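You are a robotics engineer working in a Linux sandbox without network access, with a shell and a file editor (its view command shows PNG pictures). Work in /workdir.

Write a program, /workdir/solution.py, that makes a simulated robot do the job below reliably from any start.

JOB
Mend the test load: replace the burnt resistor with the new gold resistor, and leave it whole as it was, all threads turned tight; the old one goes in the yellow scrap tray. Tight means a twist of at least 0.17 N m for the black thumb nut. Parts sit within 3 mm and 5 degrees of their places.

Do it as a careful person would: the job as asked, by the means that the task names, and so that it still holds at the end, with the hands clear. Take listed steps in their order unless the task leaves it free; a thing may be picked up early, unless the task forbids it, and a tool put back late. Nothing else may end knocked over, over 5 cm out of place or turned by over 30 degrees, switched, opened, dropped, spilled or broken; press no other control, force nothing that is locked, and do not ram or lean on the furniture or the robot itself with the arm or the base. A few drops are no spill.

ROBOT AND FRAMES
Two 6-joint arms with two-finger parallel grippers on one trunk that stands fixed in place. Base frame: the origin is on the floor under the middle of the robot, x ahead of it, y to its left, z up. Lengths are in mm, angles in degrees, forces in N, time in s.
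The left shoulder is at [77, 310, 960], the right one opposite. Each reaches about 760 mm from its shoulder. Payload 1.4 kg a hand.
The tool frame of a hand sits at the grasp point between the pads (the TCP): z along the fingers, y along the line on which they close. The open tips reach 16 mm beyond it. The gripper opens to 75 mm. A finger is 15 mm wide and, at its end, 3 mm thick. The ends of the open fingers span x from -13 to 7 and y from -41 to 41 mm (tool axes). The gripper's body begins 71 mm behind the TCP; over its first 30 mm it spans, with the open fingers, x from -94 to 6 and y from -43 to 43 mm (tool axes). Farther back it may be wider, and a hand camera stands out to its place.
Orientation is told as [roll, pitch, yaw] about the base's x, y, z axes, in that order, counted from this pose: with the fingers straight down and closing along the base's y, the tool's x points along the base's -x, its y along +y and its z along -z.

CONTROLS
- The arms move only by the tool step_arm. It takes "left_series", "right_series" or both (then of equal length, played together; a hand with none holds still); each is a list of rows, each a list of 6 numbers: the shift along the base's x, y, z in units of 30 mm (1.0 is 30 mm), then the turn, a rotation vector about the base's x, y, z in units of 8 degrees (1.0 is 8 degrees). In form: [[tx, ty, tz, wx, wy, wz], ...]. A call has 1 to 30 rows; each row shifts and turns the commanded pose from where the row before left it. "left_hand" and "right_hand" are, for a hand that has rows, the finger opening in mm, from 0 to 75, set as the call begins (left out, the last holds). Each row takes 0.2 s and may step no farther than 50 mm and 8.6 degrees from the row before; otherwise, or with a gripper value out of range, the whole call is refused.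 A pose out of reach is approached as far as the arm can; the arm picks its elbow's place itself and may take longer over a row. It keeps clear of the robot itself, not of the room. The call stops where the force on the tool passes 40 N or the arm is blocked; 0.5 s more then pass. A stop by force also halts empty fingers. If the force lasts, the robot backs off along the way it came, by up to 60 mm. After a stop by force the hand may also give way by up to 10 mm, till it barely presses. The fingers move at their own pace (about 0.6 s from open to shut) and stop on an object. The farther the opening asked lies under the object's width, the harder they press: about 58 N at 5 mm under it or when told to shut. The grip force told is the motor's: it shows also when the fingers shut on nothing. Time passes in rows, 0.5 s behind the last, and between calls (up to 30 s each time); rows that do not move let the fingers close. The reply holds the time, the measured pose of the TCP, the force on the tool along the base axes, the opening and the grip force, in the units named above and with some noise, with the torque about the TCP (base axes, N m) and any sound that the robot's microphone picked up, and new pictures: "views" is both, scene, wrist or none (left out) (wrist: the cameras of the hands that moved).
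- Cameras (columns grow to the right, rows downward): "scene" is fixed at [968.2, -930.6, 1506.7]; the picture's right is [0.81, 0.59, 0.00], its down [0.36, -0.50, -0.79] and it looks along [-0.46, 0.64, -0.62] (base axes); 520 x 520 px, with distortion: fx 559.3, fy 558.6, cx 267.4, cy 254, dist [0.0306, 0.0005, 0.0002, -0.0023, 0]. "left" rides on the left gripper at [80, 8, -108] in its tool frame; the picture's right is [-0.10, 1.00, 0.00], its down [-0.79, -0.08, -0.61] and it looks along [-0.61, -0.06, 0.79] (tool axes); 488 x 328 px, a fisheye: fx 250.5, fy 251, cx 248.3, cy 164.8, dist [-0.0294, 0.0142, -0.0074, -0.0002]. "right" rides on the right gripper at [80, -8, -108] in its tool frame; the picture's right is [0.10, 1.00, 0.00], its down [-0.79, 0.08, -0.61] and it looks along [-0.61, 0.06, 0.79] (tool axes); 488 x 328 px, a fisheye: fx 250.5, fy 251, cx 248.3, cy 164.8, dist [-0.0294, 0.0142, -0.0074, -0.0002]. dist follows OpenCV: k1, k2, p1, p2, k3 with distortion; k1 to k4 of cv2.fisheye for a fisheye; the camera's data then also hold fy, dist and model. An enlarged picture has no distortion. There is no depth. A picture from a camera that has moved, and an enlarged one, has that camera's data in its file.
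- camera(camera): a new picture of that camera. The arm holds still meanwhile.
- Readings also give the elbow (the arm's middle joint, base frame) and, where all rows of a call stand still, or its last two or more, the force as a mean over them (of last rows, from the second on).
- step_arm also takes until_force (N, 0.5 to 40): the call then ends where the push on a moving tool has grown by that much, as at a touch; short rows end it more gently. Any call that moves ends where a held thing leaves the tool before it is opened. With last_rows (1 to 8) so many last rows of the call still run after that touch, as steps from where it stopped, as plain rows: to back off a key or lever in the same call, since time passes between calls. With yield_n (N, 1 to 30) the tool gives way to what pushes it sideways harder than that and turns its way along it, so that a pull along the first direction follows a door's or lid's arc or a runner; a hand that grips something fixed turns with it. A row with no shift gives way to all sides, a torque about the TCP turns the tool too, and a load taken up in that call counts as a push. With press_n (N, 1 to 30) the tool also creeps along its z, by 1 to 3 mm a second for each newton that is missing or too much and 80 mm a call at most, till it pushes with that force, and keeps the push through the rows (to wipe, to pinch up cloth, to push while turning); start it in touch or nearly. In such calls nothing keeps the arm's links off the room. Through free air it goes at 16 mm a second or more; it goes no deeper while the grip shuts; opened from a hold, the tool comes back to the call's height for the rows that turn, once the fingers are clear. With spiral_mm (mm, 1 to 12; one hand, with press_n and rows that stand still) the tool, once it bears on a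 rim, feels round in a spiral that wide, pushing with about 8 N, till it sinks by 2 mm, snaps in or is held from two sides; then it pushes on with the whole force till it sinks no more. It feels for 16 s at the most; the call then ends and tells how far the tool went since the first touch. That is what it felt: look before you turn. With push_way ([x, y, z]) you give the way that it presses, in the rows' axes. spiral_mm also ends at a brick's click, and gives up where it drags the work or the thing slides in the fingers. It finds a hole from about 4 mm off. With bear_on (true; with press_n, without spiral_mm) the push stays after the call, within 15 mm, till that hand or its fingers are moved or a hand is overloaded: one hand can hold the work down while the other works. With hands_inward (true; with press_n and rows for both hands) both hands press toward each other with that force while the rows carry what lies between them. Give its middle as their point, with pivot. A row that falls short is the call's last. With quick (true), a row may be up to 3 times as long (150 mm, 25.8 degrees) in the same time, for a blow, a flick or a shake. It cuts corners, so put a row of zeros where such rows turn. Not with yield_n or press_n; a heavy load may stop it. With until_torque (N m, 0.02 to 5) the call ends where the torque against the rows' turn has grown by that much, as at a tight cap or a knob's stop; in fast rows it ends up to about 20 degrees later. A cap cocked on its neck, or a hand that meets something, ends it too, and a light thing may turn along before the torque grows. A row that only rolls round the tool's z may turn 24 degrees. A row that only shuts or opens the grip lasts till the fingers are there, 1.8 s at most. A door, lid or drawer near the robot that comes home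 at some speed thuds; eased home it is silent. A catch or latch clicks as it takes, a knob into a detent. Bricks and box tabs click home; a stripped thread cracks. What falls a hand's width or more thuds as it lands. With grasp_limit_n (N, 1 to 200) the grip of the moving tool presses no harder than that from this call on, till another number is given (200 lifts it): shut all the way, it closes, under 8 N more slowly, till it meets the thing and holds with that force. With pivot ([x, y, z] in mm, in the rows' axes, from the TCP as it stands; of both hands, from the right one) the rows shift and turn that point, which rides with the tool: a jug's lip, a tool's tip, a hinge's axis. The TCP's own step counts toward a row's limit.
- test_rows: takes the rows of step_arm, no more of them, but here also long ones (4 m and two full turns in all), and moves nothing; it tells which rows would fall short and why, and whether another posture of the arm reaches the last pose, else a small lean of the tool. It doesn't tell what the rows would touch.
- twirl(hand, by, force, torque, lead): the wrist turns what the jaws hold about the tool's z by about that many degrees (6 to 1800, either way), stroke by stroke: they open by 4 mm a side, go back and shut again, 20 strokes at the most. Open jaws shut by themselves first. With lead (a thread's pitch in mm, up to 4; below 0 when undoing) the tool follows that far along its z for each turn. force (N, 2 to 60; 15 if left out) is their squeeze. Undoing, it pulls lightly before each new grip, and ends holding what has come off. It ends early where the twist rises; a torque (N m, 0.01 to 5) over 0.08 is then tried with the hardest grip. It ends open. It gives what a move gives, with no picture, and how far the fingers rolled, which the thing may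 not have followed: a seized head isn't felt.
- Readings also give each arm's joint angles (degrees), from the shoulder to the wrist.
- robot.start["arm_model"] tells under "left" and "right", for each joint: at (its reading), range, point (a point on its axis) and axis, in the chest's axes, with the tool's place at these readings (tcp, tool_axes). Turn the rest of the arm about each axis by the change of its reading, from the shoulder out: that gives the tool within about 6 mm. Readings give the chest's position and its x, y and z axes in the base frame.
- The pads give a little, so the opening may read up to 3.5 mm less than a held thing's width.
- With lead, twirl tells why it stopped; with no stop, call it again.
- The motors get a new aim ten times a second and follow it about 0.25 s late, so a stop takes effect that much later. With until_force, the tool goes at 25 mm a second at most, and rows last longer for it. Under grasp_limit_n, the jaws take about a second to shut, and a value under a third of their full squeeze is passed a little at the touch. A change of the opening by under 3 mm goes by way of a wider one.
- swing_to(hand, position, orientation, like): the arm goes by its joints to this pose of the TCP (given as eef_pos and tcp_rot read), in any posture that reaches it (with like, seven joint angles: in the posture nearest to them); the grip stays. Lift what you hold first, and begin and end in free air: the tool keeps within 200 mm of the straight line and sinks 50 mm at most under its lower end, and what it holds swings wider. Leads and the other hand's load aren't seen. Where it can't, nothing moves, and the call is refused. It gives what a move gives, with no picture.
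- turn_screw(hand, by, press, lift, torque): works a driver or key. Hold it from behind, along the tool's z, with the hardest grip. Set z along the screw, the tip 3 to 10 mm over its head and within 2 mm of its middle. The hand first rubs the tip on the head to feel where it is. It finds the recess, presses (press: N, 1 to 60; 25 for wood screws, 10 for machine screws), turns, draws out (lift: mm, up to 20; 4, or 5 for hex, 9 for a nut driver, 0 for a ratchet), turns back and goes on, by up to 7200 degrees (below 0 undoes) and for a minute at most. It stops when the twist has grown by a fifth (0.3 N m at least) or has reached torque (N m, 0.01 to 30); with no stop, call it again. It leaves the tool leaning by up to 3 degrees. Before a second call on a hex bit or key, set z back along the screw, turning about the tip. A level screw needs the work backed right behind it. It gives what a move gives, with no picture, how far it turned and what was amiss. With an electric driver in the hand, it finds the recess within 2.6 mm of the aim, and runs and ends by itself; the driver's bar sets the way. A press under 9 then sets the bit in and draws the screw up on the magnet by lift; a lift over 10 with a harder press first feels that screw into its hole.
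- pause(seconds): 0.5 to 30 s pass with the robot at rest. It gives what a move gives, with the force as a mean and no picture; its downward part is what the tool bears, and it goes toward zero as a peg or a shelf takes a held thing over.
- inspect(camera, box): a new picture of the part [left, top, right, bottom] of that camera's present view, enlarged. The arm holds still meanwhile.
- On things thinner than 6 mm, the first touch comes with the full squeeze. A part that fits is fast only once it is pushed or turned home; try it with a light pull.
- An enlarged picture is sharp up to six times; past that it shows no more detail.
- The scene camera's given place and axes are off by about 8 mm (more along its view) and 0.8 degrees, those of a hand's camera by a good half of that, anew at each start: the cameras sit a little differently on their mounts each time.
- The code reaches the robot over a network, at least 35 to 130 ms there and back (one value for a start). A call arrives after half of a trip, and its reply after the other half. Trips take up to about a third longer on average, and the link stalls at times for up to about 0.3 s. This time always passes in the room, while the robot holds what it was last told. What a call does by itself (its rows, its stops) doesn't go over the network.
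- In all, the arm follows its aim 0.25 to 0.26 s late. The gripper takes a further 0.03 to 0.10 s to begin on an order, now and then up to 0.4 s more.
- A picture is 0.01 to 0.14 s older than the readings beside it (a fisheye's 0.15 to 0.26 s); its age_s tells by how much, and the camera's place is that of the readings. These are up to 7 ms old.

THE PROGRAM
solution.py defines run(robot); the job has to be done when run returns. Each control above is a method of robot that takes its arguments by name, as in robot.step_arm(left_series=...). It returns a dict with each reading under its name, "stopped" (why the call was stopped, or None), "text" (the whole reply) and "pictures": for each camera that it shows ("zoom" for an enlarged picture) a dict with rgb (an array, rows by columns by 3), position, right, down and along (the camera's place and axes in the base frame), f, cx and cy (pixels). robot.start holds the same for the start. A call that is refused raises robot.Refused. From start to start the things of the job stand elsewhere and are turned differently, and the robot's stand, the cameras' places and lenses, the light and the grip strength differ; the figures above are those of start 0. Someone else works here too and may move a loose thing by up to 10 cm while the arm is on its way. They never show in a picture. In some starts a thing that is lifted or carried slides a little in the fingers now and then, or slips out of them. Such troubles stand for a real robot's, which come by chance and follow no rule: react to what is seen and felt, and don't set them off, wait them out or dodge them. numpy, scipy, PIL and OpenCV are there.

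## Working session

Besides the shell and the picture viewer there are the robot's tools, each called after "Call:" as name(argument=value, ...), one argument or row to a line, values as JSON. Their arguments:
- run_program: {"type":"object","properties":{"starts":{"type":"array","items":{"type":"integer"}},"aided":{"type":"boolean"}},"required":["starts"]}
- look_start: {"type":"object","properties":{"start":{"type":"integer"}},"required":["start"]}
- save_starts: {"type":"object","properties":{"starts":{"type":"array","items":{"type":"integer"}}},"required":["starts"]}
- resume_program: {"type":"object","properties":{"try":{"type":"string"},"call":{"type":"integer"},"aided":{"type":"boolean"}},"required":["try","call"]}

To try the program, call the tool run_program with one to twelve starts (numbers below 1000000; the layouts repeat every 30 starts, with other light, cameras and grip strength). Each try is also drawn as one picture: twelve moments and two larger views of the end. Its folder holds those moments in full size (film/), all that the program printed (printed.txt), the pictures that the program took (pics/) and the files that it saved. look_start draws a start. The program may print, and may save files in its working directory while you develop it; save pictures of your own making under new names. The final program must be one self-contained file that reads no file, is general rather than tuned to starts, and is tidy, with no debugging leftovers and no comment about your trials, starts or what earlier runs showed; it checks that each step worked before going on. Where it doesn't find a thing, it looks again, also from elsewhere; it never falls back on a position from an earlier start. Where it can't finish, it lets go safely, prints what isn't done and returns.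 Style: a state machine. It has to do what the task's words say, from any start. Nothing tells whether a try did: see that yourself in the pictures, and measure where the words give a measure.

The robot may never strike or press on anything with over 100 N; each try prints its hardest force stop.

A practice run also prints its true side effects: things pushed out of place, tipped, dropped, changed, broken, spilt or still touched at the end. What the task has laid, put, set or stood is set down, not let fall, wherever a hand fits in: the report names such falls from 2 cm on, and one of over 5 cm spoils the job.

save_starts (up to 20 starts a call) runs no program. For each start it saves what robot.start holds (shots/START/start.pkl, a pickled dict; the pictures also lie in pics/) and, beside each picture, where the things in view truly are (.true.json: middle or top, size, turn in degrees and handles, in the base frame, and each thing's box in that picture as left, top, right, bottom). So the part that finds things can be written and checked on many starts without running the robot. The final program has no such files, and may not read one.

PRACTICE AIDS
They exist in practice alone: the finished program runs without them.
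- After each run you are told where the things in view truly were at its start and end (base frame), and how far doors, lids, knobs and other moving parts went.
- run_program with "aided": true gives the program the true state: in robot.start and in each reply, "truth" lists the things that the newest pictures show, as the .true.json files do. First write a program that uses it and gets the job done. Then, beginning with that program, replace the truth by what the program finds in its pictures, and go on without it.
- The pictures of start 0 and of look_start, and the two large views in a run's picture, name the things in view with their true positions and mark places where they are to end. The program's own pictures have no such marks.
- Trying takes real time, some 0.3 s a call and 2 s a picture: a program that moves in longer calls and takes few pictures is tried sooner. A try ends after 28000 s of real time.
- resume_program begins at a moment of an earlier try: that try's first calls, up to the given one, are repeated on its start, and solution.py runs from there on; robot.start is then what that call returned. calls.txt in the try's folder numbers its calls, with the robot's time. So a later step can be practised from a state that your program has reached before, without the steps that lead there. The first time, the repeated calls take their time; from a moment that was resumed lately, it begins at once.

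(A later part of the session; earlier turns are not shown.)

```bash
cd /workdir; cat src/a_geom.py src/b_shapes.py src/c_parts.py
```

```text
"""Mends the test load with the left arm, guided by the camera on its hand.

Lengths are in mm and angles in degrees; poses are 4 x 4 matrices. The work frame has its
origin on the table under the middle of the case, x away from the robot and z up.
"""
import re
from collections import namedtuple
from contextlib import suppress
from functools import cache
from itertools import combinations, product

import cv2
import numpy as np
from numpy.linalg import inv as inverse
from scipy.spatial import ConvexHull


class Setback(Exception):
    """A step did not work; it may be tried again."""


# ------------------------------------------------------------------ poses

UP = np.array([0.0, 0.0, 1.0])
FINGERS_DOWN = np.diag([-1.0, 1.0, -1.0])


def rot(vector):
    return cv2.Rodrigues(np.radians(np.asarray(vector, float)))[0]


def rotvec(matrix):
    return np.degrees(cv2.Rodrigues(np.ascontiguousarray(matrix[:3, :3]))[0].ravel())


def pose(position=(0, 0, 0), rotation=np.eye(3)):
    result = np.eye(4)
    result[:3, :3], result[:3, 3] = rotation, position
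    return result


def flat(x, y, z, yaw=0.0):
    return pose([x, y, z], rot([0, 0, yaw]))


def apply(p, points):
    return np.asarray(points, float) @ p[:3, :3].T + p[:3, 3]


def about(point, vector):
    """The turn by a rotation vector about a point."""
    turn = rot(vector)
    return pose(point - turn @ point, turn)


def raised(p, height):
    return pose(height * UP) @ p


def difference(a, b):
    """The shift and the rotation vector that lead from pose a to pose b."""
    return np.concatenate([b[:3, 3] - a[:3, 3], rotvec(b[:3, :3] @ a[:3, :3].T)])


def moved(p, step):
    return pose(p[:3, 3] + step[:3], rot(step[3:]) @ p[:3, :3])


def heading(p):
    return np.degrees(np.arctan2(p[1, 0], p[0, 0]))


def tilt(p):
    return np.degrees(np.arccos(np.clip(p[2, 2], -1, 1)))


def wrap(angle, period=360.0):
    return (angle + period / 2) % period - period / 2


def length(vector):
    return float(np.linalg.norm(vector))


def unit(vector):
    return vector / length(vector)


# ------------------------------------------------------------------ shapes

# A tint weighs red, green, blue and the least of the three so that a thing stands out from what surrounds it.
RED, GOLD, SOOTY = (1, -.5, -.5, 0), (.5, .5, -1, 0), (0, -.5, -.5, 0)
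LIGHT, DARK, GREY = (.33, .33, .33, 0), (-.33, -.33, -.33, 0), (0, 0, 0, 1)


def edge(a, b, outward, tint, step=3.0, trim=0.0):
    """Samples of an edge, as rows of point, direction, outward direction and tint."""
    a, b = np.asarray(a, float), np.asarray(b, float)
    size = length(b - a)
    way = (b - a) / size
    count = max(1, round((size - 2 * trim) / step))
    along = trim + (np.arange(count) + .5) / count * (size - 2 * trim)
    return np.c_[a + along[:, None] * way, np.tile(np.r_[way, outward, tint], (count, 1))]


def mirrored(samples, signs=((1, 1), (1, -1), (-1, 1), (-1, -1))):
    """Edge samples with their mirror images in x and y."""
    return np.vstack([samples * np.r_[[x, y, 1] * 3, 1, 1, 1, 1] for x, y in signs])


def rectangle(x, y, size_x, size_y):
    return np.array([[1, 1], [-1, 1], [-1, -1], [1, -1]]) * [size_x / 2, size_y / 2] + [x, y]


def circle(x, y, radius, sides=24):
    angles = np.arange(sides) * 2 * np.pi / sides
    return np.c_[x + radius * np.cos(angles), y + radius * np.sin(angles)]


def mark(outline, z, tint, step=3.0, trim=0.0):
    """The edge of a flat patch that has more of the tint than what lies around it."""
    return np.vstack([edge([*a, z], [*b, z], [b[1] - a[1], a[0] - b[0], 0] / np.hypot(*(b - a)), tint, step, trim)
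                      for a, b in zip(outline, np.roll(outline, -1, 0))])


class Solid:
    """A convex body."""

    def __init__(self, corners):
        self.corners = np.asarray(corners, float)
        self.planes = np.unique(ConvexHull(self.corners).equations.round(6), axis=0)

    def hides(self, eye, points, grow):
        """Tells for each point whether this body lies between it and the eye."""
        outside = self.planes[:, :3] @ eye + self.planes[:, 3] - grow
        rate = (points - eye) @ self.planes[:, :3].T
        crossing = -outside / np.where(np.abs(rate) < 1e-9, 1e-9, rate)
        enters = np.where(rate <= -1e-9, crossing, 0).max(1)
        leaves = np.where(rate > -1e-9, crossing, 1).min(1)
        return np.maximum(enters, 0) < np.minimum(leaves, 1)

    def gaps(self, points):
        return (points @ self.planes[:, :3].T + self.planes[:, 3]).max(1)

    def contour(self, eye):
        return []


class Prism(Solid):
    """An upright prism; with a tint, its contour is looked for in the pictures."""

    def __init__(self, outline, low, high, tint=None, step=2.0, trim=0.0):
        count = len(outline)
        super().__init__(np.c_[np.vstack([outline, outline]), np.repeat([low, high], count)])
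        self.edges = []
        if tint is None:
            return
        sides = np.roll(outline, -1, 0) - outline
        normals = np.c_[sides[:, 1], -sides[:, 0], np.zeros(count)] / np.hypot(*sides.T)[:, None]
        for i in range(count):
            a, b = outline[i], outline[(i + 1) % count]
            for start, end, other in (([*a, high], [*b, high], UP), ([*a, low], [*b, low], -UP),
                                      ([*a, low], [*a, high], normals[i - 1])):
                samples = edge(start, end, normals[i] + other, tint, step, trim)
                self.edges.append((np.array(start), normals[i], other, samples))

    def contour(self, eye):
        return [samples for point, one, other, samples in self.edges
                if ((eye - point) @ one > 0) != ((eye - point) @ other > 0)]


class Shape:
    """A thing made of convex bodies, with marks on it. Creases are marks that show from their outer side only."""

    def __init__(self, solids, marks=(), creases=()):
        self.solids, self.marks, self.creases = solids, list(marks), creases
        self.corners = np.vstack([np.zeros((0, 3))] + ([s.corners for s in solids] or [m[:, :3] for m in marks]))

    def hides(self, eye, points, grow):
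        return np.any([np.zeros(len(points), bool)] + [solid.hides(eye, points, grow) for solid in self.solids], 0)

    def gaps(self, points):
        return np.min([solid.gaps(points) for solid in self.solids], 0)

    def edges(self, eye, with_marks=True):
        contours = [samples for solid in self.solids for samples in solid.contour(eye)]
        creases = [rows[((eye - rows[:, :3]) * rows[:, 6:9]).sum(1) > 0] for rows in self.creases]
        rows = np.vstack(contours + (self.marks + creases if with_marks or not contours else []))
        return rows[~self.hides(eye, rows[:, :3], -0.15)]

    @cache
    def probes(self, step=6.0):
        """Points spread over the bodies."""
        return np.vstack([np.linspace(a, b, int(length(b - a) / step) + 2) for solid in self.solids
                          for a, b in combinations(solid.corners[::len(solid.corners) // 16 + 1], 2)])


def finger_solids(width):
    """The fingers at this opening, in the tool frame."""
    sections = ((16, -6, 2.5), (-15, -28, 6.5), (-71, -70, 24))
    return [Solid([[x, side * (width / 2 + y), z] for z, back, thick in pair for x in (6, back) for y in (0, thick)])
            for side in (-1, 1) for pair in (sections[:2], sections[1:])]


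def fingertip_shape(width):
    """The edges that the camera sees of the fingers' ends, in the tool frame."""
    lines = (((5.5, 1.1, 16), (5.5, 2.0, 16), (1, 0, 1), .15), ((6, 2.56, 13), (6, 5.21, -2), (0, 1, 0), 1.5),
             ((3, -.28, 16), (-4, -.28, 16), (0, -1, 0), 1.4), ((-8, -.32, 13), (-16, -.68, 1.5), (0, -1, 0), 2.8))
    half = np.array([0, width / 2, 0])
    return Shape([], [mirrored(edge(a + half, b + half, out, (.3, -.65, -.65, 0), step), ((1, 1), (1, -1)))
                      for a, b, out, step in lines])


GRIPPER_BODY = Prism(rectangle(-44, 0, 100, 120), -200, -71)
CAMERA_BODY = Solid(apply(pose([87, 8, -118], rot([0, -38, 0])), list(product((-17, 17), repeat=3))))

# The parts. Each has its origin in the middle of its underside.
BOARD_TOP, SOCKET_FLOOR, SOCKET_RIM, SINK_SEAT, COVER_SEAT, NUT_SEAT, STUD_TOP = 8.0, 16.0, 21.2, 36.0, 52.0, 55.0, 63.0
STUD_Y, SOCKET_YS, THREAD_PITCH, THREAD_LENGTH, TRAY_FLOOR = 72.0, (-42.0, 0.0, 42.0), 1.0, 6.0, 4.0
FIN_XS = np.linspace(-17, 17, 7)


def case_shape(gold_ys):
    """The open case, in the work frame, with gold resistors in these sockets."""
    solids = [Prism(rectangle(0, 0, 91.6, 175.6), BOARD_TOP, SOCKET_FLOOR - 1)]
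    for side in (-1, 1):
        solids += [Prism(rectangle(0, side * 86.1, 91.8, 3.7), BOARD_TOP, COVER_SEAT),
                   Prism(rectangle(side * 44.05, 0, 3.7, 170), BOARD_TOP, 31.8),
                   Prism(circle(0, side * STUD_Y, 3, 8), BOARD_TOP, STUD_TOP)]
    lines = (((0, 87.95, 52.15), (44, 87.95, 52.15), (0, 1, 0), GREY, 3),
             ((0, 84.25, 52.15), (44, 84.25, 52.15), (0, -1, 0), GREY, 4),
             ((45.9, 85, 52.15), (45.9, 87.2, 52.15), (1, 0, 0), GREY, .7),
             ((45.9, 0, 31.8), (45.9, 82, 31.8), (1, 0, 0), GREY, 4),
             ((42.2, 0, 31.8), (42.2, 82, 31.8), (-1, 0, 0), GREY, 5),
             ((46, 0, 9.65), (46, 66, 9.65), (1, 0, -1), RED, 5),
             ((0, 88, 9.65), (26, 88, 9.65), (0, 1, -1), RED, 4))
    solids += [Prism(rectangle(0, y, 60, 22.6), BOARD_TOP, SOCKET_RIM + .8) for y in SOCKET_YS]
    solids += [Prism(rectangle(0, y, 55.8, 17.75), SOCKET_FLOOR, SINK_SEAT, GOLD, 1.5, 1) for y in gold_ys]
    return Shape(solids, [mirrored(edge(*line)) for line in lines] + [label_mark(y, SOCKET_FLOOR) for y in gold_ys])


def label_mark(y, z):
    return mark(rectangle(0, y, 50, 14.05), z + 20.5, LIGHT, 2.5, 1)


BOARD = Shape([Prism(rectangle(-10, 0, 170, 470), 0, BOARD_TOP)])
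BRACKETS = Shape([Prism(rectangle(0, 0, 106, 190), BOARD_TOP, 20)])
STUD = Shape([Prism(circle(0, 0, 3), 0.5, 7, GREY, 1)])
COVER = Shape([Prism(rectangle(0, 0, 92, 176), 0, 3, RED, 2.5, 1), Prism(rectangle(0, 0, 13, 54), 3, 24)],
              [mark(rectangle(x, y, 24, 3.2), 3, (-1, 0, 0, 0), 8, 1) for x in (-26, 26) for y in range(-56, 57, 8)])
NUT = Shape([Prism(circle(0, 0, 7), 0, 3), Prism(circle(0, 0, 12.25, 48), 3, 15, DARK)],
            [mark(circle(0, 0, 3.35), 15, DARK)])
SINK = Shape([Prism(rectangle(0, 0, 36, 160), 0, 4, DARK, 3, 1), Prism(rectangle(0, 0, 35.8, 120), 4, 15.8)],
             [edge((x + side, -58, 16), (x + side, 58, 16), (side, 0, 0), GREY, 12)
              for x in FIN_XS for side in (-1, 1) if abs(x + side) < 17]
             + [edge((x - .6, side * 60, 16), (x + .6, side * 60, 16), (0, side, 0), GREY, .6)
                for x in FIN_XS for side in (-1, 1)],
             [edge((-17, side * 80, 4), (17, side * 80, 4), (0, side, 0), GREY, 2) for side in (-1, 1)]
             + [edge((x - .6, side * 60, 4), (x + .6, side * 60, 4), (0, side, 0), DARK, .6)
                for x in FIN_XS for side in (-1, 1)]
             + [mark(circle(0, side * STUD_Y, 4)[::-1], 4, GREY) for side in (-1, 1)])
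BLOCK = Shape([Prism(rectangle(0, 0, 56, 19), .5, 19.5, GOLD, 1.5, 1)])
RESISTOR = Shape([Prism(rectangle(0, 0, 55.8, 17.75), 0, 20, GOLD, 1.5, 1)], [label_mark(0, 0)])
BURNT = Shape([Prism(rectangle(0, 0, 56, 18), 0, 20, SOOTY, 1.5, 1)])
TRAY_OUTLINE = Shape([Prism(rectangle(0, 0, 120, 90), 0, 26, GOLD, 3, 7)])
TRAY = Shape([Prism(rectangle(0, side * 42.5, 120, 5), 0, 26) for side in (-1, 1)]
             + [Prism(rectangle(side * 57.5, 0, 5, 90), 0, 26) for side in (-1, 1)])
```

```bash
cd /workdir; cat src/d_view.py src/e_chain.py
```

```text
# ------------------------------------------------------------------ pictures

Fit = namedtuple("Fit", "pose support count information")


def camera_pose(picture):
    left, _, right = np.linalg.svd(np.array([picture["right"], picture["down"], picture["along"]], float).T)
    return pose(picture["position"], left @ right)


def sample(image, pixels, method=cv2.INTER_CUBIC):
    """The colours at an array of pixel positions."""
    grid = np.asarray(pixels, np.float32).reshape(len(pixels), -1, 2)
    return cv2.remap(image, grid, None, method, borderMode=cv2.BORDER_REPLICATE).reshape(*np.shape(pixels)[:-1], 4)


class View:
    """A picture of the hand camera, with the poses of camera and tool in the work frame."""

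    def __init__(self, picture, width):
        self.image = np.dstack([picture["rgb"], np.min(picture["rgb"], 2)]).astype(np.float32)
        self.focal = np.array([picture["f"], picture.get("fy", picture["f"])], float)
        self.centre = np.array([picture["cx"], picture["cy"]], float)
        self.fisheye = np.asarray(picture["dist"], float) if picture.get("model") == "fisheye" else None
        self.reading, self.hand = camera_pose(picture), Shape([GRIPPER_BODY, *finger_solids(width)])
        self.joints = self.camera = self.tool = None

    @property
    def eye(self):
        return self.camera[:3, 3]

    def bent(self, angle):
        return np.polyval(np.r_[self.fisheye[::-1], 1], angle * angle)

    def project(self, points):
        local = (np.atleast_2d(points) - self.eye) @ self.camera[:3, :3]
        if self.fisheye is None:
            return local[:, :2] / np.maximum(local[:, 2:], 1e-3) * self.focal + self.centre
        radius = np.hypot(local[:, 0], local[:, 1]) + 1e-9
        angle = np.minimum(np.arctan2(radius, local[:, 2]), 1.45)
        return local[:, :2] * (angle * self.bent(angle) / radius)[:, None] * self.focal + self.centre

    def on_plane(self, pixels, z):
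        """Where the rays through these pixels meet the level z."""
        plane = (np.atleast_2d(pixels) - self.centre) / self.focal
        if self.fisheye is not None:
            angle = radius = np.hypot(*plane.T) + 1e-9
            for _ in range(6):
                angle = radius / self.bent(angle)
            plane = plane * (np.tan(np.minimum(angle, 1.5)) / radius)[:, None]
        rays = np.c_[plane, np.ones(len(plane))] @ self.camera[:3, :3].T
        return self.eye + rays * ((z - self.eye[2]) / np.minimum(rays[:, 2], -1e-3))[:, None]

    def sees(self, points, others=()):
        """Tells for each point whether it is in the picture and hidden by neither the hand nor the others."""
        pixels = self.project(points)
        seen = (pixels > 3).all(1) & (pixels < np.array(self.image.shape[1::-1]) - 4).all(1)
        if self.fisheye is not None:
            seen &= np.hypot(*((pixels - self.centre) / self.focal).T) < 1.0
        toward = self.eye - points
        clear = points + 3 * toward / np.linalg.norm(toward, axis=1)[:, None]
        for shape, place, ends in [(self.hand, self.tool, points)] + [(*other, clear) for other in others]:
            back = inverse(place)
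            seen[seen] = ~shape.hides(apply(back, self.eye), apply(back, ends[seen]), 1.0)
        return seen

    def colours(self, points):
        """The colours at an array of points."""
        return sample(self.image, self.project(points.reshape(-1, 3)).reshape(*points.shape[:-1], 2))

    def scale(self, point):
        """Pixels to the mm at this point."""
        return self.focal[0] / length(point - self.eye)

    def visible_edges(self, shape, place, others, with_marks=True):
        rows = shape.edges(apply(inverse(place), self.eye), with_marks)
        return rows[self.sees(apply(place, rows[:, :3]), others)]

    def expected(self, rows, place):
        """Where the edge samples fall in the picture, and their outward normals there."""
        points = apply(place, rows[:, :3])
        pixels = self.project(points)
        way = self.project(points + .2 * rows[:, 3:6] @ place[:3, :3].T) - pixels
        out = self.project(points + .2 * rows[:, 6:9] @ place[:3, :3].T) - pixels
        normals = np.c_[-way[:, 1], way[:, 0]] / (np.hypot(*way.T)[:, None] + 1e-12)
        return pixels, normals * np.where((normals * out).sum(1) < 0, -1, 1)[:, None]

    def edges_near(self, pixels, normals, tints, reach):
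        """Finds along each normal the place where the tint drops most."""
        span = max(2, round(reach / 5), round(self.focal[0] / 500))
        offsets = np.arange(-2 * round(reach) - span - 1, 2 * round(reach) + span + 2) / 2
        lines = pixels[:, None] + offsets[:, None] * normals[:, None]
        aside = np.c_[-normals[:, 1], normals[:, 0]][:, None] * span / 2
        profile = (sum(sample(self.image, lines + k * aside) for k in (-1, 0, 1)) * tints[:, None]).sum(2) / 3
        drops, offsets = profile[:, :-2 * span] - profile[:, 2 * span:], offsets[span:-span]
        peaks = (drops[:, 1:-1] >= drops[:, :-2]) & (drops[:, 1:-1] >= drops[:, 2:])
        best = 1 + np.argmax(drops[:, 1:-1] * peaks * np.exp(-.5 * (offsets[1:-1] / reach) ** 2), 1)
        before, at, after = (drops[np.arange(len(best)), best + k] for k in (-1, 0, 1))
        fine = np.clip(.25 * (before - after) / np.minimum(before - 2 * at + after, -1e-6), -.5, .5)
        return pixels + (offsets[best] + fine)[:, None] * normals, (at > 3) & (at >= before) & (at >= after)

    def likely_places(self, rows, guess, search, turn):
        """The few poses, shifted by up to search and turned by up to turn, whose edges match the picture best."""
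        middle = apply(guess, rows[:, :3].mean(0))
        stride = max(1.0, search * self.scale(middle) / 16)
        smooth = cv2.GaussianBlur(self.image, (0, 0), stride)
        steps = np.arange(-search * self.scale(middle), search * self.scale(middle) + .1, stride)
        shifts = np.stack(np.meshgrid(steps, steps), -1)
        to_space = np.linalg.pinv((self.project(middle + np.eye(3)) - self.project(middle)).T)
        turns = round(turn * np.ptp(rows[:, :2], axis=0).max() / 300)
        peaks = []
        for depth, yaw in product((-.6, 0, .6), np.linspace(-turn, turn, 2 * turns + 1) if turns else [0]):
            place = pose(depth * search * unit(middle - self.eye)) @ about(middle, yaw * UP) @ guess
            pixels, normals = self.expected(rows, place)
            spots = pixels[:, None, None] + shifts
            inner, outer = (sample(smooth, spots + k * stride * normals[:, None, None], cv2.INTER_LINEAR) for k in (-1, 1))
            score = np.tanh(np.einsum("nijc,nc->nij", inner - outer, rows[:, 9:]) / 15).mean(0)
            score *= 1 - .1 * (shifts ** 2).sum(2) / steps[0] ** 2
            peaks += [(score[i, j], pose(to_space @ shifts[i, j]) @ place)
                      for i, j in np.argwhere(score >= cv2.dilate(score, np.ones((5, 5))))]
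        return [place for _, place in sorted(peaks, key=lambda peak: -peak[0])[:4]]

    def refine(self, shape, place, guess, spread, others, reach):
        """Draws a shape's edges onto those in the picture that lie within reach."""
        prior, scale = np.diag(1 / np.square(spread)), self.scale(apply(place, shape.corners.mean(0)))
        finest = max(1.5, .5 * scale)
        for window in [*np.geomspace(max(reach * scale, finest), finest, 4 if reach < 3 else 8), finest]:
            rows = self.visible_edges(shape, place, others, window <= max(2.5 * scale, finest + .01))
            if len(rows) < 8:
                return Fit(guess, 0.0, 0, np.zeros((6, 6)))
            pixels, normals = self.expected(rows, place)
            found, good = self.edges_near(pixels, normals, rows[:, 9:], window)
            for _ in range(3):
                points = apply(place, rows[:, :3])
                errors = ((self.project(points) - found) * normals).sum(1)
                rates = np.stack([((self.project(points + .01 * axis) - found) * normals).sum(1) - errors
                                  for axis in np.eye(3)], 1) / .01
                slopes = np.c_[rates, np.radians(np.cross(points - place[:3, 3], rates))]
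                weights = good / (1 + (3 * errors / window) ** 2) ** 2 / (window / 3) ** 2
                information = slopes.T @ (slopes * weights[:, None])
                pull = slopes.T @ (weights * errors) + prior @ difference(guess, place)
                place = moved(place, -np.linalg.solve(information + prior, pull))
        matched = normals[good & (np.abs(errors) < .65 * finest)]
        shares = np.linalg.eigvals(np.linalg.solve(normals.T @ normals + np.eye(2), matched.T @ matched))
        return Fit(place, float(shares.real.min()), len(matched), information)

    def fit(self, shape, guess, spread, others=(), search=0.0, turn=0.0, reach=1.5):
        """Fits a shape to the picture. spread: how far guess may be off, in its three shifts and three turns.

        The support of the result is the share of its edges that were found, in the direction where it is least.
        """
        rows = self.visible_edges(shape, guess, others)
        starts = [guess]
        if search and len(rows) >= 8:
            starts += self.likely_places(rows[::len(rows) // 150 + 1], guess, search, turn)
        return max((self.refine(shape, start, guess, spread, others, reach) for start in starts),
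                   key=lambda fit: fit.support * fit.count / (1 + .02 * length(difference(guess, fit.pose) / spread) ** 2))


def best(fits):
    return max(fits, key=lambda fit: fit.support * fit.count, default=Fit(np.eye(4), 0.0, 0, np.zeros((6, 6))))


# ------------------------------------------------------------------ the arm's geometry

GRIP_POINT = np.array([-2.0, 0.0, 11.0])    # the middle of the pads' ends, in the tool frame
MOVING_JOINTS = [0, 1, 3, 4, 5, 6]
JOINT_RESERVE = np.array([[8, 8], [8, 8], [38, 25], [12, 12], [20, 20], [9, 9]])    # kept from the limits in plans


def read_pose(reply, side):
    roll, pitch, yaw = reply[side + "_tcp_rot"]
    return pose(reply[side + "_eef_pos"], rot([0, 0, yaw]) @ rot([0, pitch, 0]) @ rot([roll, 0, 0]) @ FINGERS_DOWN)


def hand_at(point, yaw, lean, roll=0.0):
    """The tool pose with the pads' ends at a point; lean tips the wrist back, toward the camera's side."""
    turn = rot([0, 0, yaw]) @ rot([0, -lean, 0]) @ rot([roll, 0, 0]) @ FINGERS_DOWN
    return pose(point - turn @ GRIP_POINT, turn)


def hand_angles(tool):
    """Yaw, lean and roll of a tool pose."""
    turn = tool[:3, :3] @ FINGERS_DOWN
    return np.degrees([np.arctan2(turn[1, 0], turn[0, 0]), np.arcsin(turn[2, 0]), np.arctan2(turn[2, 1], turn[2, 2])])


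def hand_above(tips, yaw, lean):
    """The tool pose over the origin that has the fingers' lowest corner at the height tips."""
    tool = hand_at(np.zeros(3), yaw, lean)
    return raised(tool, tips - apply(tool, [[6, 0, 16], [-6, 0, 16]])[:, 2].min())


class Chain:
    """An arm's joints as the motors read them, in the base frame."""

    def __init__(self, start, side):
        model = {key: np.array(value, float) for key, value in start["arm_model"][side].items()}
        chest = pose(start["chest position"], np.array(start["chest axes"], float).T)
        self.zero, self.limits = model["at"][MOVING_JOINTS], model["range"][MOVING_JOINTS]
        self.points = apply(chest, model["point"][MOVING_JOINTS])
        self.axes = np.array([unit(chest[:3, :3] @ axis) for axis in model["axis"][MOVING_JOINTS]])
        self.tool = read_pose(start, side)

    def links(self, joints):
        result = [np.eye(4)]
        for point, axis, angle in zip(self.points, self.axes, joints - self.zero):
            result.append(result[-1] @ about(point, axis * angle))
        return result

    def place(self, joints):
        return self.links(joints)[-1] @ self.tool

    def bearing(self, p):
        x, y = p[:2, 3] - self.points[0, :2]
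        return np.degrees(np.arctan2(y, x))

    def solve(self, target, joints=None):
        """The joint angles that reach a pose, nearest to the given ones; None if there are none."""
        if joints is None:
            swing = self.bearing(target) - self.bearing(self.tool)
            turns = np.array([swing, 0, 0, 0, 0, heading(target) - heading(self.tool) - swing])
            joints = wrap(self.zero + turns * np.sign(self.axes[:, 2]))
        for _ in range(15):
            links = np.array(self.links(joints))
            tool = links[-1] @ self.tool
            error = difference(tool, target)
            if length(error) < .02:
                return joints
            axes = np.einsum("nij,nj->ni", links[:-1, :3, :3], self.axes)
            points = np.einsum("nij,nj->ni", links[:-1, :3, :3], self.points) + links[:-1, :3, 3]
            slopes = np.c_[np.radians(np.cross(axes, tool[:3, 3] - points)), axes].T
            step = np.linalg.solve(slopes.T @ slopes + 1e-4 * np.eye(6), slopes.T @ error)
            joints = joints + step / max(1, np.abs(step).max() / 25)
        return None

    def margin(self, joints, reserve=JOINT_RESERVE):
        """By how many degrees the joints stay within their range, less a reserve."""
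        if joints is None:
            return -90.0
        return (np.c_[joints - self.limits[:, 0], self.limits[:, 1] - joints] - reserve).min()


class Calibration:
    """Tells where hand and camera truly are, from the joints' readings. It learns from pictures of the case.

    Its numbers are the offsets of the six joints, the shift and turn of the arm's base, the shift
    of the hand on the wrist and the turn of the camera on the hand. The anchor takes up the rest,
    so that the latest sighting is met exactly.
    """

    def __init__(self, start, side):
        self.chain = Chain(start, side)
        self.nominal_mount = inverse(self.chain.tool) @ camera_pose(start["pictures"][side])
        self.origin, self.anchor, self.camera_shift = np.eye(4), np.eye(4), np.zeros(3)
        self.spread = np.repeat([3.0, 25.0, 2.5, 2.5, 0.5], [6, 3, 3, 3, 3])
        self.numbers = np.zeros(18)
        self.sightings = []

    def base(self, numbers):
        return self.origin @ pose(numbers[6:9]) @ about(self.chain.points[0], numbers[9:12])

    def mount(self, numbers):
        return about(GRIP_POINT, numbers[15:]) @ pose(self.camera_shift) @ self.nominal_mount

    def tool(self, joints):
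        numbers = self.numbers
        return self.anchor @ self.base(numbers) @ self.chain.place(joints + numbers[:6]) @ pose(numbers[12:15])

    def joints_for(self, tool, near=None):
        numbers = self.numbers
        target = inverse(self.anchor @ self.base(numbers)) @ tool @ pose(-numbers[12:15])
        joints = self.chain.solve(target, None if near is None else near + numbers[:6])
        return None if joints is None else joints - numbers[:6]

    def place(self, view):
        view.tool = self.tool(view.joints)
        view.camera = view.tool @ self.mount(self.numbers)
        return view

    def learn(self, view, fit, place):
        """Takes in that the thing of this fit truly has the given pose."""
        noise = np.diag(np.repeat([0.7, 0.2], 3) ** 2) + 4 * inverse(fit.information + 1e-4 * np.eye(6))
        seen = inverse(view.camera) @ fit.pose
        known = [np.abs(sighting[0] - view.joints).max() < 6 for sighting in self.sightings]
        if sum(known) < 2:
            self.sightings.append((view.joints, seen, place, inverse(np.linalg.cholesky(noise))))
            self.update()
        self.anchor = np.eye(4)
        self.anchor = place @ inverse(self.tool(view.joints) @ self.mount(self.numbers) @ seen)
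        self.place(view)

    def errors(self, numbers):
        base, hand = self.base(numbers), pose(numbers[12:15]) @ self.mount(numbers)
        return np.concatenate([weight @ difference(place, base @ self.chain.place(joints + numbers[:6]) @ hand @ seen)
                               for joints, seen, place, weight in self.sightings])

    def update(self):
        """Fits the numbers to all sightings; those that disagree with the rest count less."""
        errors = self.errors(self.numbers)
        slopes = np.stack([self.errors(self.numbers + step) - errors for step in .05 * np.eye(18)], 1) / .05
        step, weights = np.zeros(18), np.ones(len(errors))
        for _ in range(5):
            step = -np.linalg.solve(slopes.T @ (slopes * weights[:, None]) + np.diag(self.spread ** -2),
                                    slopes.T @ (weights * errors) + self.numbers / self.spread ** 2)
            weights = 1 / np.sqrt(1 + ((errors + slopes @ step) / 2) ** 2)
        self.numbers = self.numbers + step
```

```bash
cd /workdir; cat src/f_arm.py src/h_swing.py
```

```text
# ------------------------------------------------------------------ moving and looking

JOINT_DRAG = np.array([0.17, 0.17, 0.25, 0.4, 0.35, 0.35])    # how far friction lets each joint trail its command


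class Arm:
    """One arm with its gripper and camera. Poses are in the work frame."""

    def __init__(self, robot, side):
        self.robot, self.side = robot, side
        self.calibration = Calibration(robot.start, side)
        self.chain = self.calibration.chain
        self.lens = View(robot.start["pictures"][side], 0)
        self.lead, self.sounds = np.zeros(6), []
        self.note(robot.start)
        self.aim, self.command = self.joints, self.chain.place(self.joints)

    def note(self, reply):
        side = self.side
        told = np.array(reply[side + "_joint angles"], float)[MOVING_JOINTS]
        exact = self.chain.solve(read_pose(reply, side), told)
        self.joints = told if exact is None else exact
        self.width, self.squeeze = reply[side + "_width"], reply[side + "_grip_force"]
        self.force, self.moment = np.array(reply[side + "_wrist_force"]), np.array(reply[side + "_moment"])
        self.listen(reply)

    def listen(self, reply):
        self.sounds += re.findall("snap|pop", str(reply.get("heard")))
        return reply

    def adopt(self, share=1.0):
        """Takes it that the command is off by this share of what the arm has missed its aim."""
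        self.aim = self.aim + share * (self.joints - self.aim)
        self.command = self.chain.place(self.aim + self.lead)

    @property
    def tool(self):
        return self.calibration.tool(self.joints)

    @property
    def point(self):
        return apply(self.tool, GRIP_POINT)

    @property
    def foot(self):
        """A point on the axis round which the whole arm swings."""
        return apply(self.calibration.origin, self.chain.points[0])

    def bearing(self, point):
        x, y = (point - self.foot)[:2]
        return np.degrees(np.arctan2(y, x))

    @property
    def snapped(self):
        """Whether the last thing heard of the sockets was a snap."""
        return self.sounds[-1:] == ["snap"]

    def margin(self, target):
        return self.chain.margin(self.calibration.joints_for(target))

    def above(self, tool, height):
        """A pose that is higher by so much, and leans more if the arm would not reach it else."""
        if height < 1:
            return tool
        point, (yaw, lean, roll) = apply(tool, GRIP_POINT) + height * UP, hand_angles(tool)
        return max((hand_at(point, yaw, lean + more, roll) for more in range(0, 31, 6)),
                   key=lambda target: min(self.margin(target), 0))

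    def over(self, point, turn=0.0):
        """A pose to look from: at the point or as near to it as the arm gets, leaning no more than it must."""
        back = unit((self.foot - point) * [1, 1, 0])
        for short, lean in product(range(0, 400, 25), (8, 16, 24)):
            target = hand_at(point + short * back, self.bearing(point) + turn, lean)
            if self.margin(target) >= 0:
                return target
        raise Setback("no place to look from is in reach")

    def joints_at(self, target, near):
        joints = self.calibration.joints_for(target, near)
        if self.chain.margin(joints, 0) < -2:
            raise Setback("a pose on the way is out of reach")
        return joints

    def drive(self, plan, opening=None, **options):
        """Runs through joint angles, one set a row. Each joint is led by its drag."""
        aim, lead, command, rows = self.aim, self.lead, self.command, []
        for joints in plan:
            aim, lead = joints, np.clip(lead + 4 * (joints - aim), -JOINT_DRAG, JOINT_DRAG)
            change = difference(command, self.chain.place(aim + lead))
            count = int(max(length(change[:3]) / 48, length(change[3:]) / 8.2) / (3 if "quick" in options else 1)) + 1
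            step = np.r_[(change[:3] / count).round(1), (change[3:] / count).round(2)]
            command = moved(command, count * step)
            rows += [(step / np.repeat([30, 8], 3)).tolist()] * count
        if opening is not None:
            options[self.side + "_hand"] = float(opening)
        for first in range(0, len(rows), 30):
            reply = self.robot.step_arm(**{self.side + "_series": rows[first:first + 30]}, **options)
            self.note(reply)
            if reply["stopped"]:
                self.lead = np.zeros(6)
                self.adopt()
                raise Setback("the arm was stopped: " + reply["stopped"])
        self.aim, self.lead, self.command = aim, lead, command

    def play(self, path, opening=None, wait=0, **options):
        """Runs through poses, one a row, after some rows at rest."""
        plan = [self.aim] * (wait + 1)
        for target in path:
            plan.append(self.joints_at(target, plan[-1]))
        self.drive(plan[1:], opening, **options)

    def path(self, start, end, step, turn=6.5):
        """Poses from start to end, in steps of so many mm and degrees; the wrist turns the way that it can.

        They lie on a straight line, unless that leaves the arm's reach.
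        """
        ends = []
        for tool in (start, end):
            point, angles = apply(tool, GRIP_POINT), hand_angles(tool)
            angles[0] = self.bearing(point) + wrap(angles[0] - self.bearing(point))
            ends.append(np.r_[point, angles])
        change = ends[1] - ends[0]
        count = int(max(length(change[:3]) / step, np.abs(change[3:]).sum() / turn)) + 1
        straight = [hand_at(p[:3], *p[3:]) for p in np.linspace(*ends, count + 1)[1:]]
        if all(self.margin(tool) > -12 for tool in straight[1:-1:2]):
            return straight
        return [self.calibration.tool(joints)
                for joints in np.linspace(self.joints_at(start, None), self.joints_at(end, None), count + 1)[1:]]

    def go(self, *targets, step=30.0, **options):
        """Moves through free air."""
        stops = [self.calibration.tool(self.aim), *targets]
        legs = [self.path(a, b, step) for a, b in zip(stops, stops[1:]) if length(difference(a, b)) > .01]
        self.play([tool for leg in legs for tool in leg + leg[-1:]], **options)
        if length(self.point - apply(targets[-1], GRIP_POINT)) > 12:
            self.adopt()
            raise Setback("the arm did not get where it was sent")

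    def settle(self, target, tolerance=.8):
        """Comes down to a pose, again and again till friction lets it end there.

        Each joint arrives from one side, so that its play always lies the same way.
        """
        joints = self.joints_at(target, self.aim)
        run_up = self.joints_at(raised(target, 5), joints) - joints
        run_up += np.where(run_up < -.03, -.5, .5)
        for attempt in range(7):
            self.drive([joints + share * run_up for share in (1, 1, .7, .4, .15, 0)])
            miss = length((self.point - apply(target, GRIP_POINT)) * [1, 1, .4])
            self.adopt(.3 if miss < 2 else .7)
            if miss < tolerance + .1 * attempt:
                return

    def feel(self, height, step, give):
        """Moves straight up or down and tells whether it got there. It stops where it trails by give, or at a snap."""
        start, before, heard = self.calibration.tool(self.aim), self.point[2], len(self.sounds)
        for part in np.linspace(0, height, int(abs(height) / step) + 2)[1:]:
            self.play([raised(start, part - np.sign(height) * min(step, abs(height)) * rest) for rest in (.3, 0)])
            if (before + part - self.point[2]) * np.sign(height) > give or (height < 0 and "snap" in self.sounds[heard:]):
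                return False
        return True

    def relax(self):
        """Takes the push off whatever the hand touches."""
        self.aim, self.lead = self.joints, np.zeros(6)
        self.drive([self.aim] * 2)

    def shut(self, force):
        self.play([], 0, wait=6, grasp_limit_n=force)

    def open(self, width):
        for _ in range(3):
            self.play([], width, wait=2)
            if abs(self.width - width) < 2:
                return

    def view(self, picture):
        view = View(picture, self.width)
        exact = self.chain.solve(view.reading @ inverse(self.calibration.nominal_mount), self.joints)
        view.joints = self.joints if exact is None else exact
        return self.calibration.place(view)

    def look(self):
        """The camera's whole picture."""
        return self.view(self.listen(self.robot.camera(camera=self.side))["pictures"][self.side])

    def look_at(self, points, border=8.0):
        """An enlarged picture of what lies within border of these points."""
        self.lens.joints = self.joints
        lens = self.calibration.place(self.lens)
        size = np.array(lens.image.shape[1::-1])
        pixels = np.clip(lens.project(points), 0, size)
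        half = np.minimum(np.maximum(np.ptp(pixels, axis=0) / 2 + border * lens.scale(points.mean(0)), 36), size / 2)
        middle = np.clip((pixels.min(0) + pixels.max(0)) / 2, half, size - half)
        box = [int(value) for value in np.r_[middle - half, middle + half]]
        return self.view(self.listen(self.robot.inspect(camera=self.side, box=box))["pictures"]["zoom"])


# ------------------------------------------------------------------ turning a nut

LEAST_SWING = 40


class Swing:
    """The hand's arc round a stud, from its low to its high yaw. A rise is the nut's height over its seat.

    The camera tells at both ends and in the middle where the stud lies for the arm in that posture.
    """

    def __init__(self, bench, nut, leans=(22, 29, 36)):
        self.bench, self.arm, self.nut, self.sightings = bench, bench.arm, nut, {}
        self.grip = nut.grips[0]
        ranges = {lean: self.range(hand_above(self.grip.tips, 0, lean)) for lean in leans}
        self.lean = max(leans, key=lambda lean: np.ptp(ranges[lean]) - 3 * lean)
        self.hand, (self.low, self.high) = hand_above(self.grip.tips, 0, self.lean), ranges[self.lean]
        self.span = self.high - self.low
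        self.advance = max(self.span, LEAST_SWING) / 360 * THREAD_PITCH

    def strokes(self, height):
        """How many whole strokes go into so much of the thread."""
        return int(height / self.advance)

    def range(self, hand):
        centre, ends = self.nut.seat[:3, 3], []
        for way in (-10, 10):
            yaw = self.arm.bearing(centre)
            for _ in range(10):
                yaw += way * self.bench.allows(flat(*centre, yaw + way) @ hand, self.grip, self.nut)
            ends.append(yaw)
        spare = max(ends[1] - ends[0] - 180, 0) / 2
        return ends[0] + spare, ends[1] - spare

    def poses(self, yaws, rises):
        centres = [(self.arm.calibration.tool(joints) @ seen)[:3, 3] for joints, seen in self.sightings.values()]
        terms = np.polyfit(list(self.sightings), centres, 2) if len(centres) == 3 else [self.nut.seat[:3, 3]]
        return [flat(*(np.polyval(terms, yaw) + rise * UP), yaw) @ self.hand for yaw, rise in zip(yaws, rises)]

    def at(self, yaw, rise):
        return self.poses([yaw], [rise])[0]

    def sight(self, yaw):
        view = self.bench.sight_case(6)
        self.sightings[yaw] = view.joints, inverse(view.tool) @ self.nut.seat

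    def measure(self, start, end, rise, opening=None):
        """Runs through the arc without touching the nut, and comes back to its start."""
        self.bench.travel(self.at(start, rise + 25), opening)
        self.bench.sight_case(8)
        for yaw in (start, (start + end) / 2, end):
            self.arm.go(self.at(yaw, rise))
            self.sight(yaw)
        self.arm.go(self.at(start, rise))

    def arc(self, start, end, rises, step):
        count = int(np.ceil(abs(end - start) / step)) + 1
        return self.poses(np.linspace(start, end, count)[1:], np.linspace(*rises, count)[1:])

    def stroke(self, start, end, force):
        """Grips the nut and turns it, following the thread."""
        nut, before = self.nut, self.nut.rise
        nut.rise = float(np.clip(before + np.sign(end - start) * self.advance, 0, THREAD_LENGTH))
        nut.place = raised(nut.seat, nut.rise)
        self.arm.play(self.arc(start, end, (before, nut.rise), 22), 0, wait=5, quick=True, grasp_limit_n=force)
        if abs(self.arm.width - self.grip.width) > 4:
            raise Setback("the fingers lost the nut")

    def back(self, start, end, look):
        """Lets go of the nut and swings back to the start; there it may take a fresh look."""
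        self.arm.play(self.arc(end, start, [self.nut.rise] * 2, 22), self.grip.opening - 4, wait=2, quick=True)
        if look:
            self.sight(start)
            self.arm.play([self.at(start, self.nut.rise)])

    def rise_seen(self):
        self.bench.sight_case()
        self.bench.judge_seat(self.nut, self.bench.see(self.nut))
        if not self.nut.seated:
            raise Setback("the nut is not on its stud")
        return float(np.clip(self.nut.place[2, 3] - NUT_SEAT, 0, THREAD_LENGTH))

    def twist(self):
        """The twist that the hand puts on the nut, clockwise."""
        turn = self.arm.calibration.origin[:3, :3]
        lever = (self.arm.tool[:3, 3] - self.nut.seat[:3, 3]) / 1000
        return (turn @ self.arm.moment + np.cross(lever, turn @ self.arm.force))[2]
```

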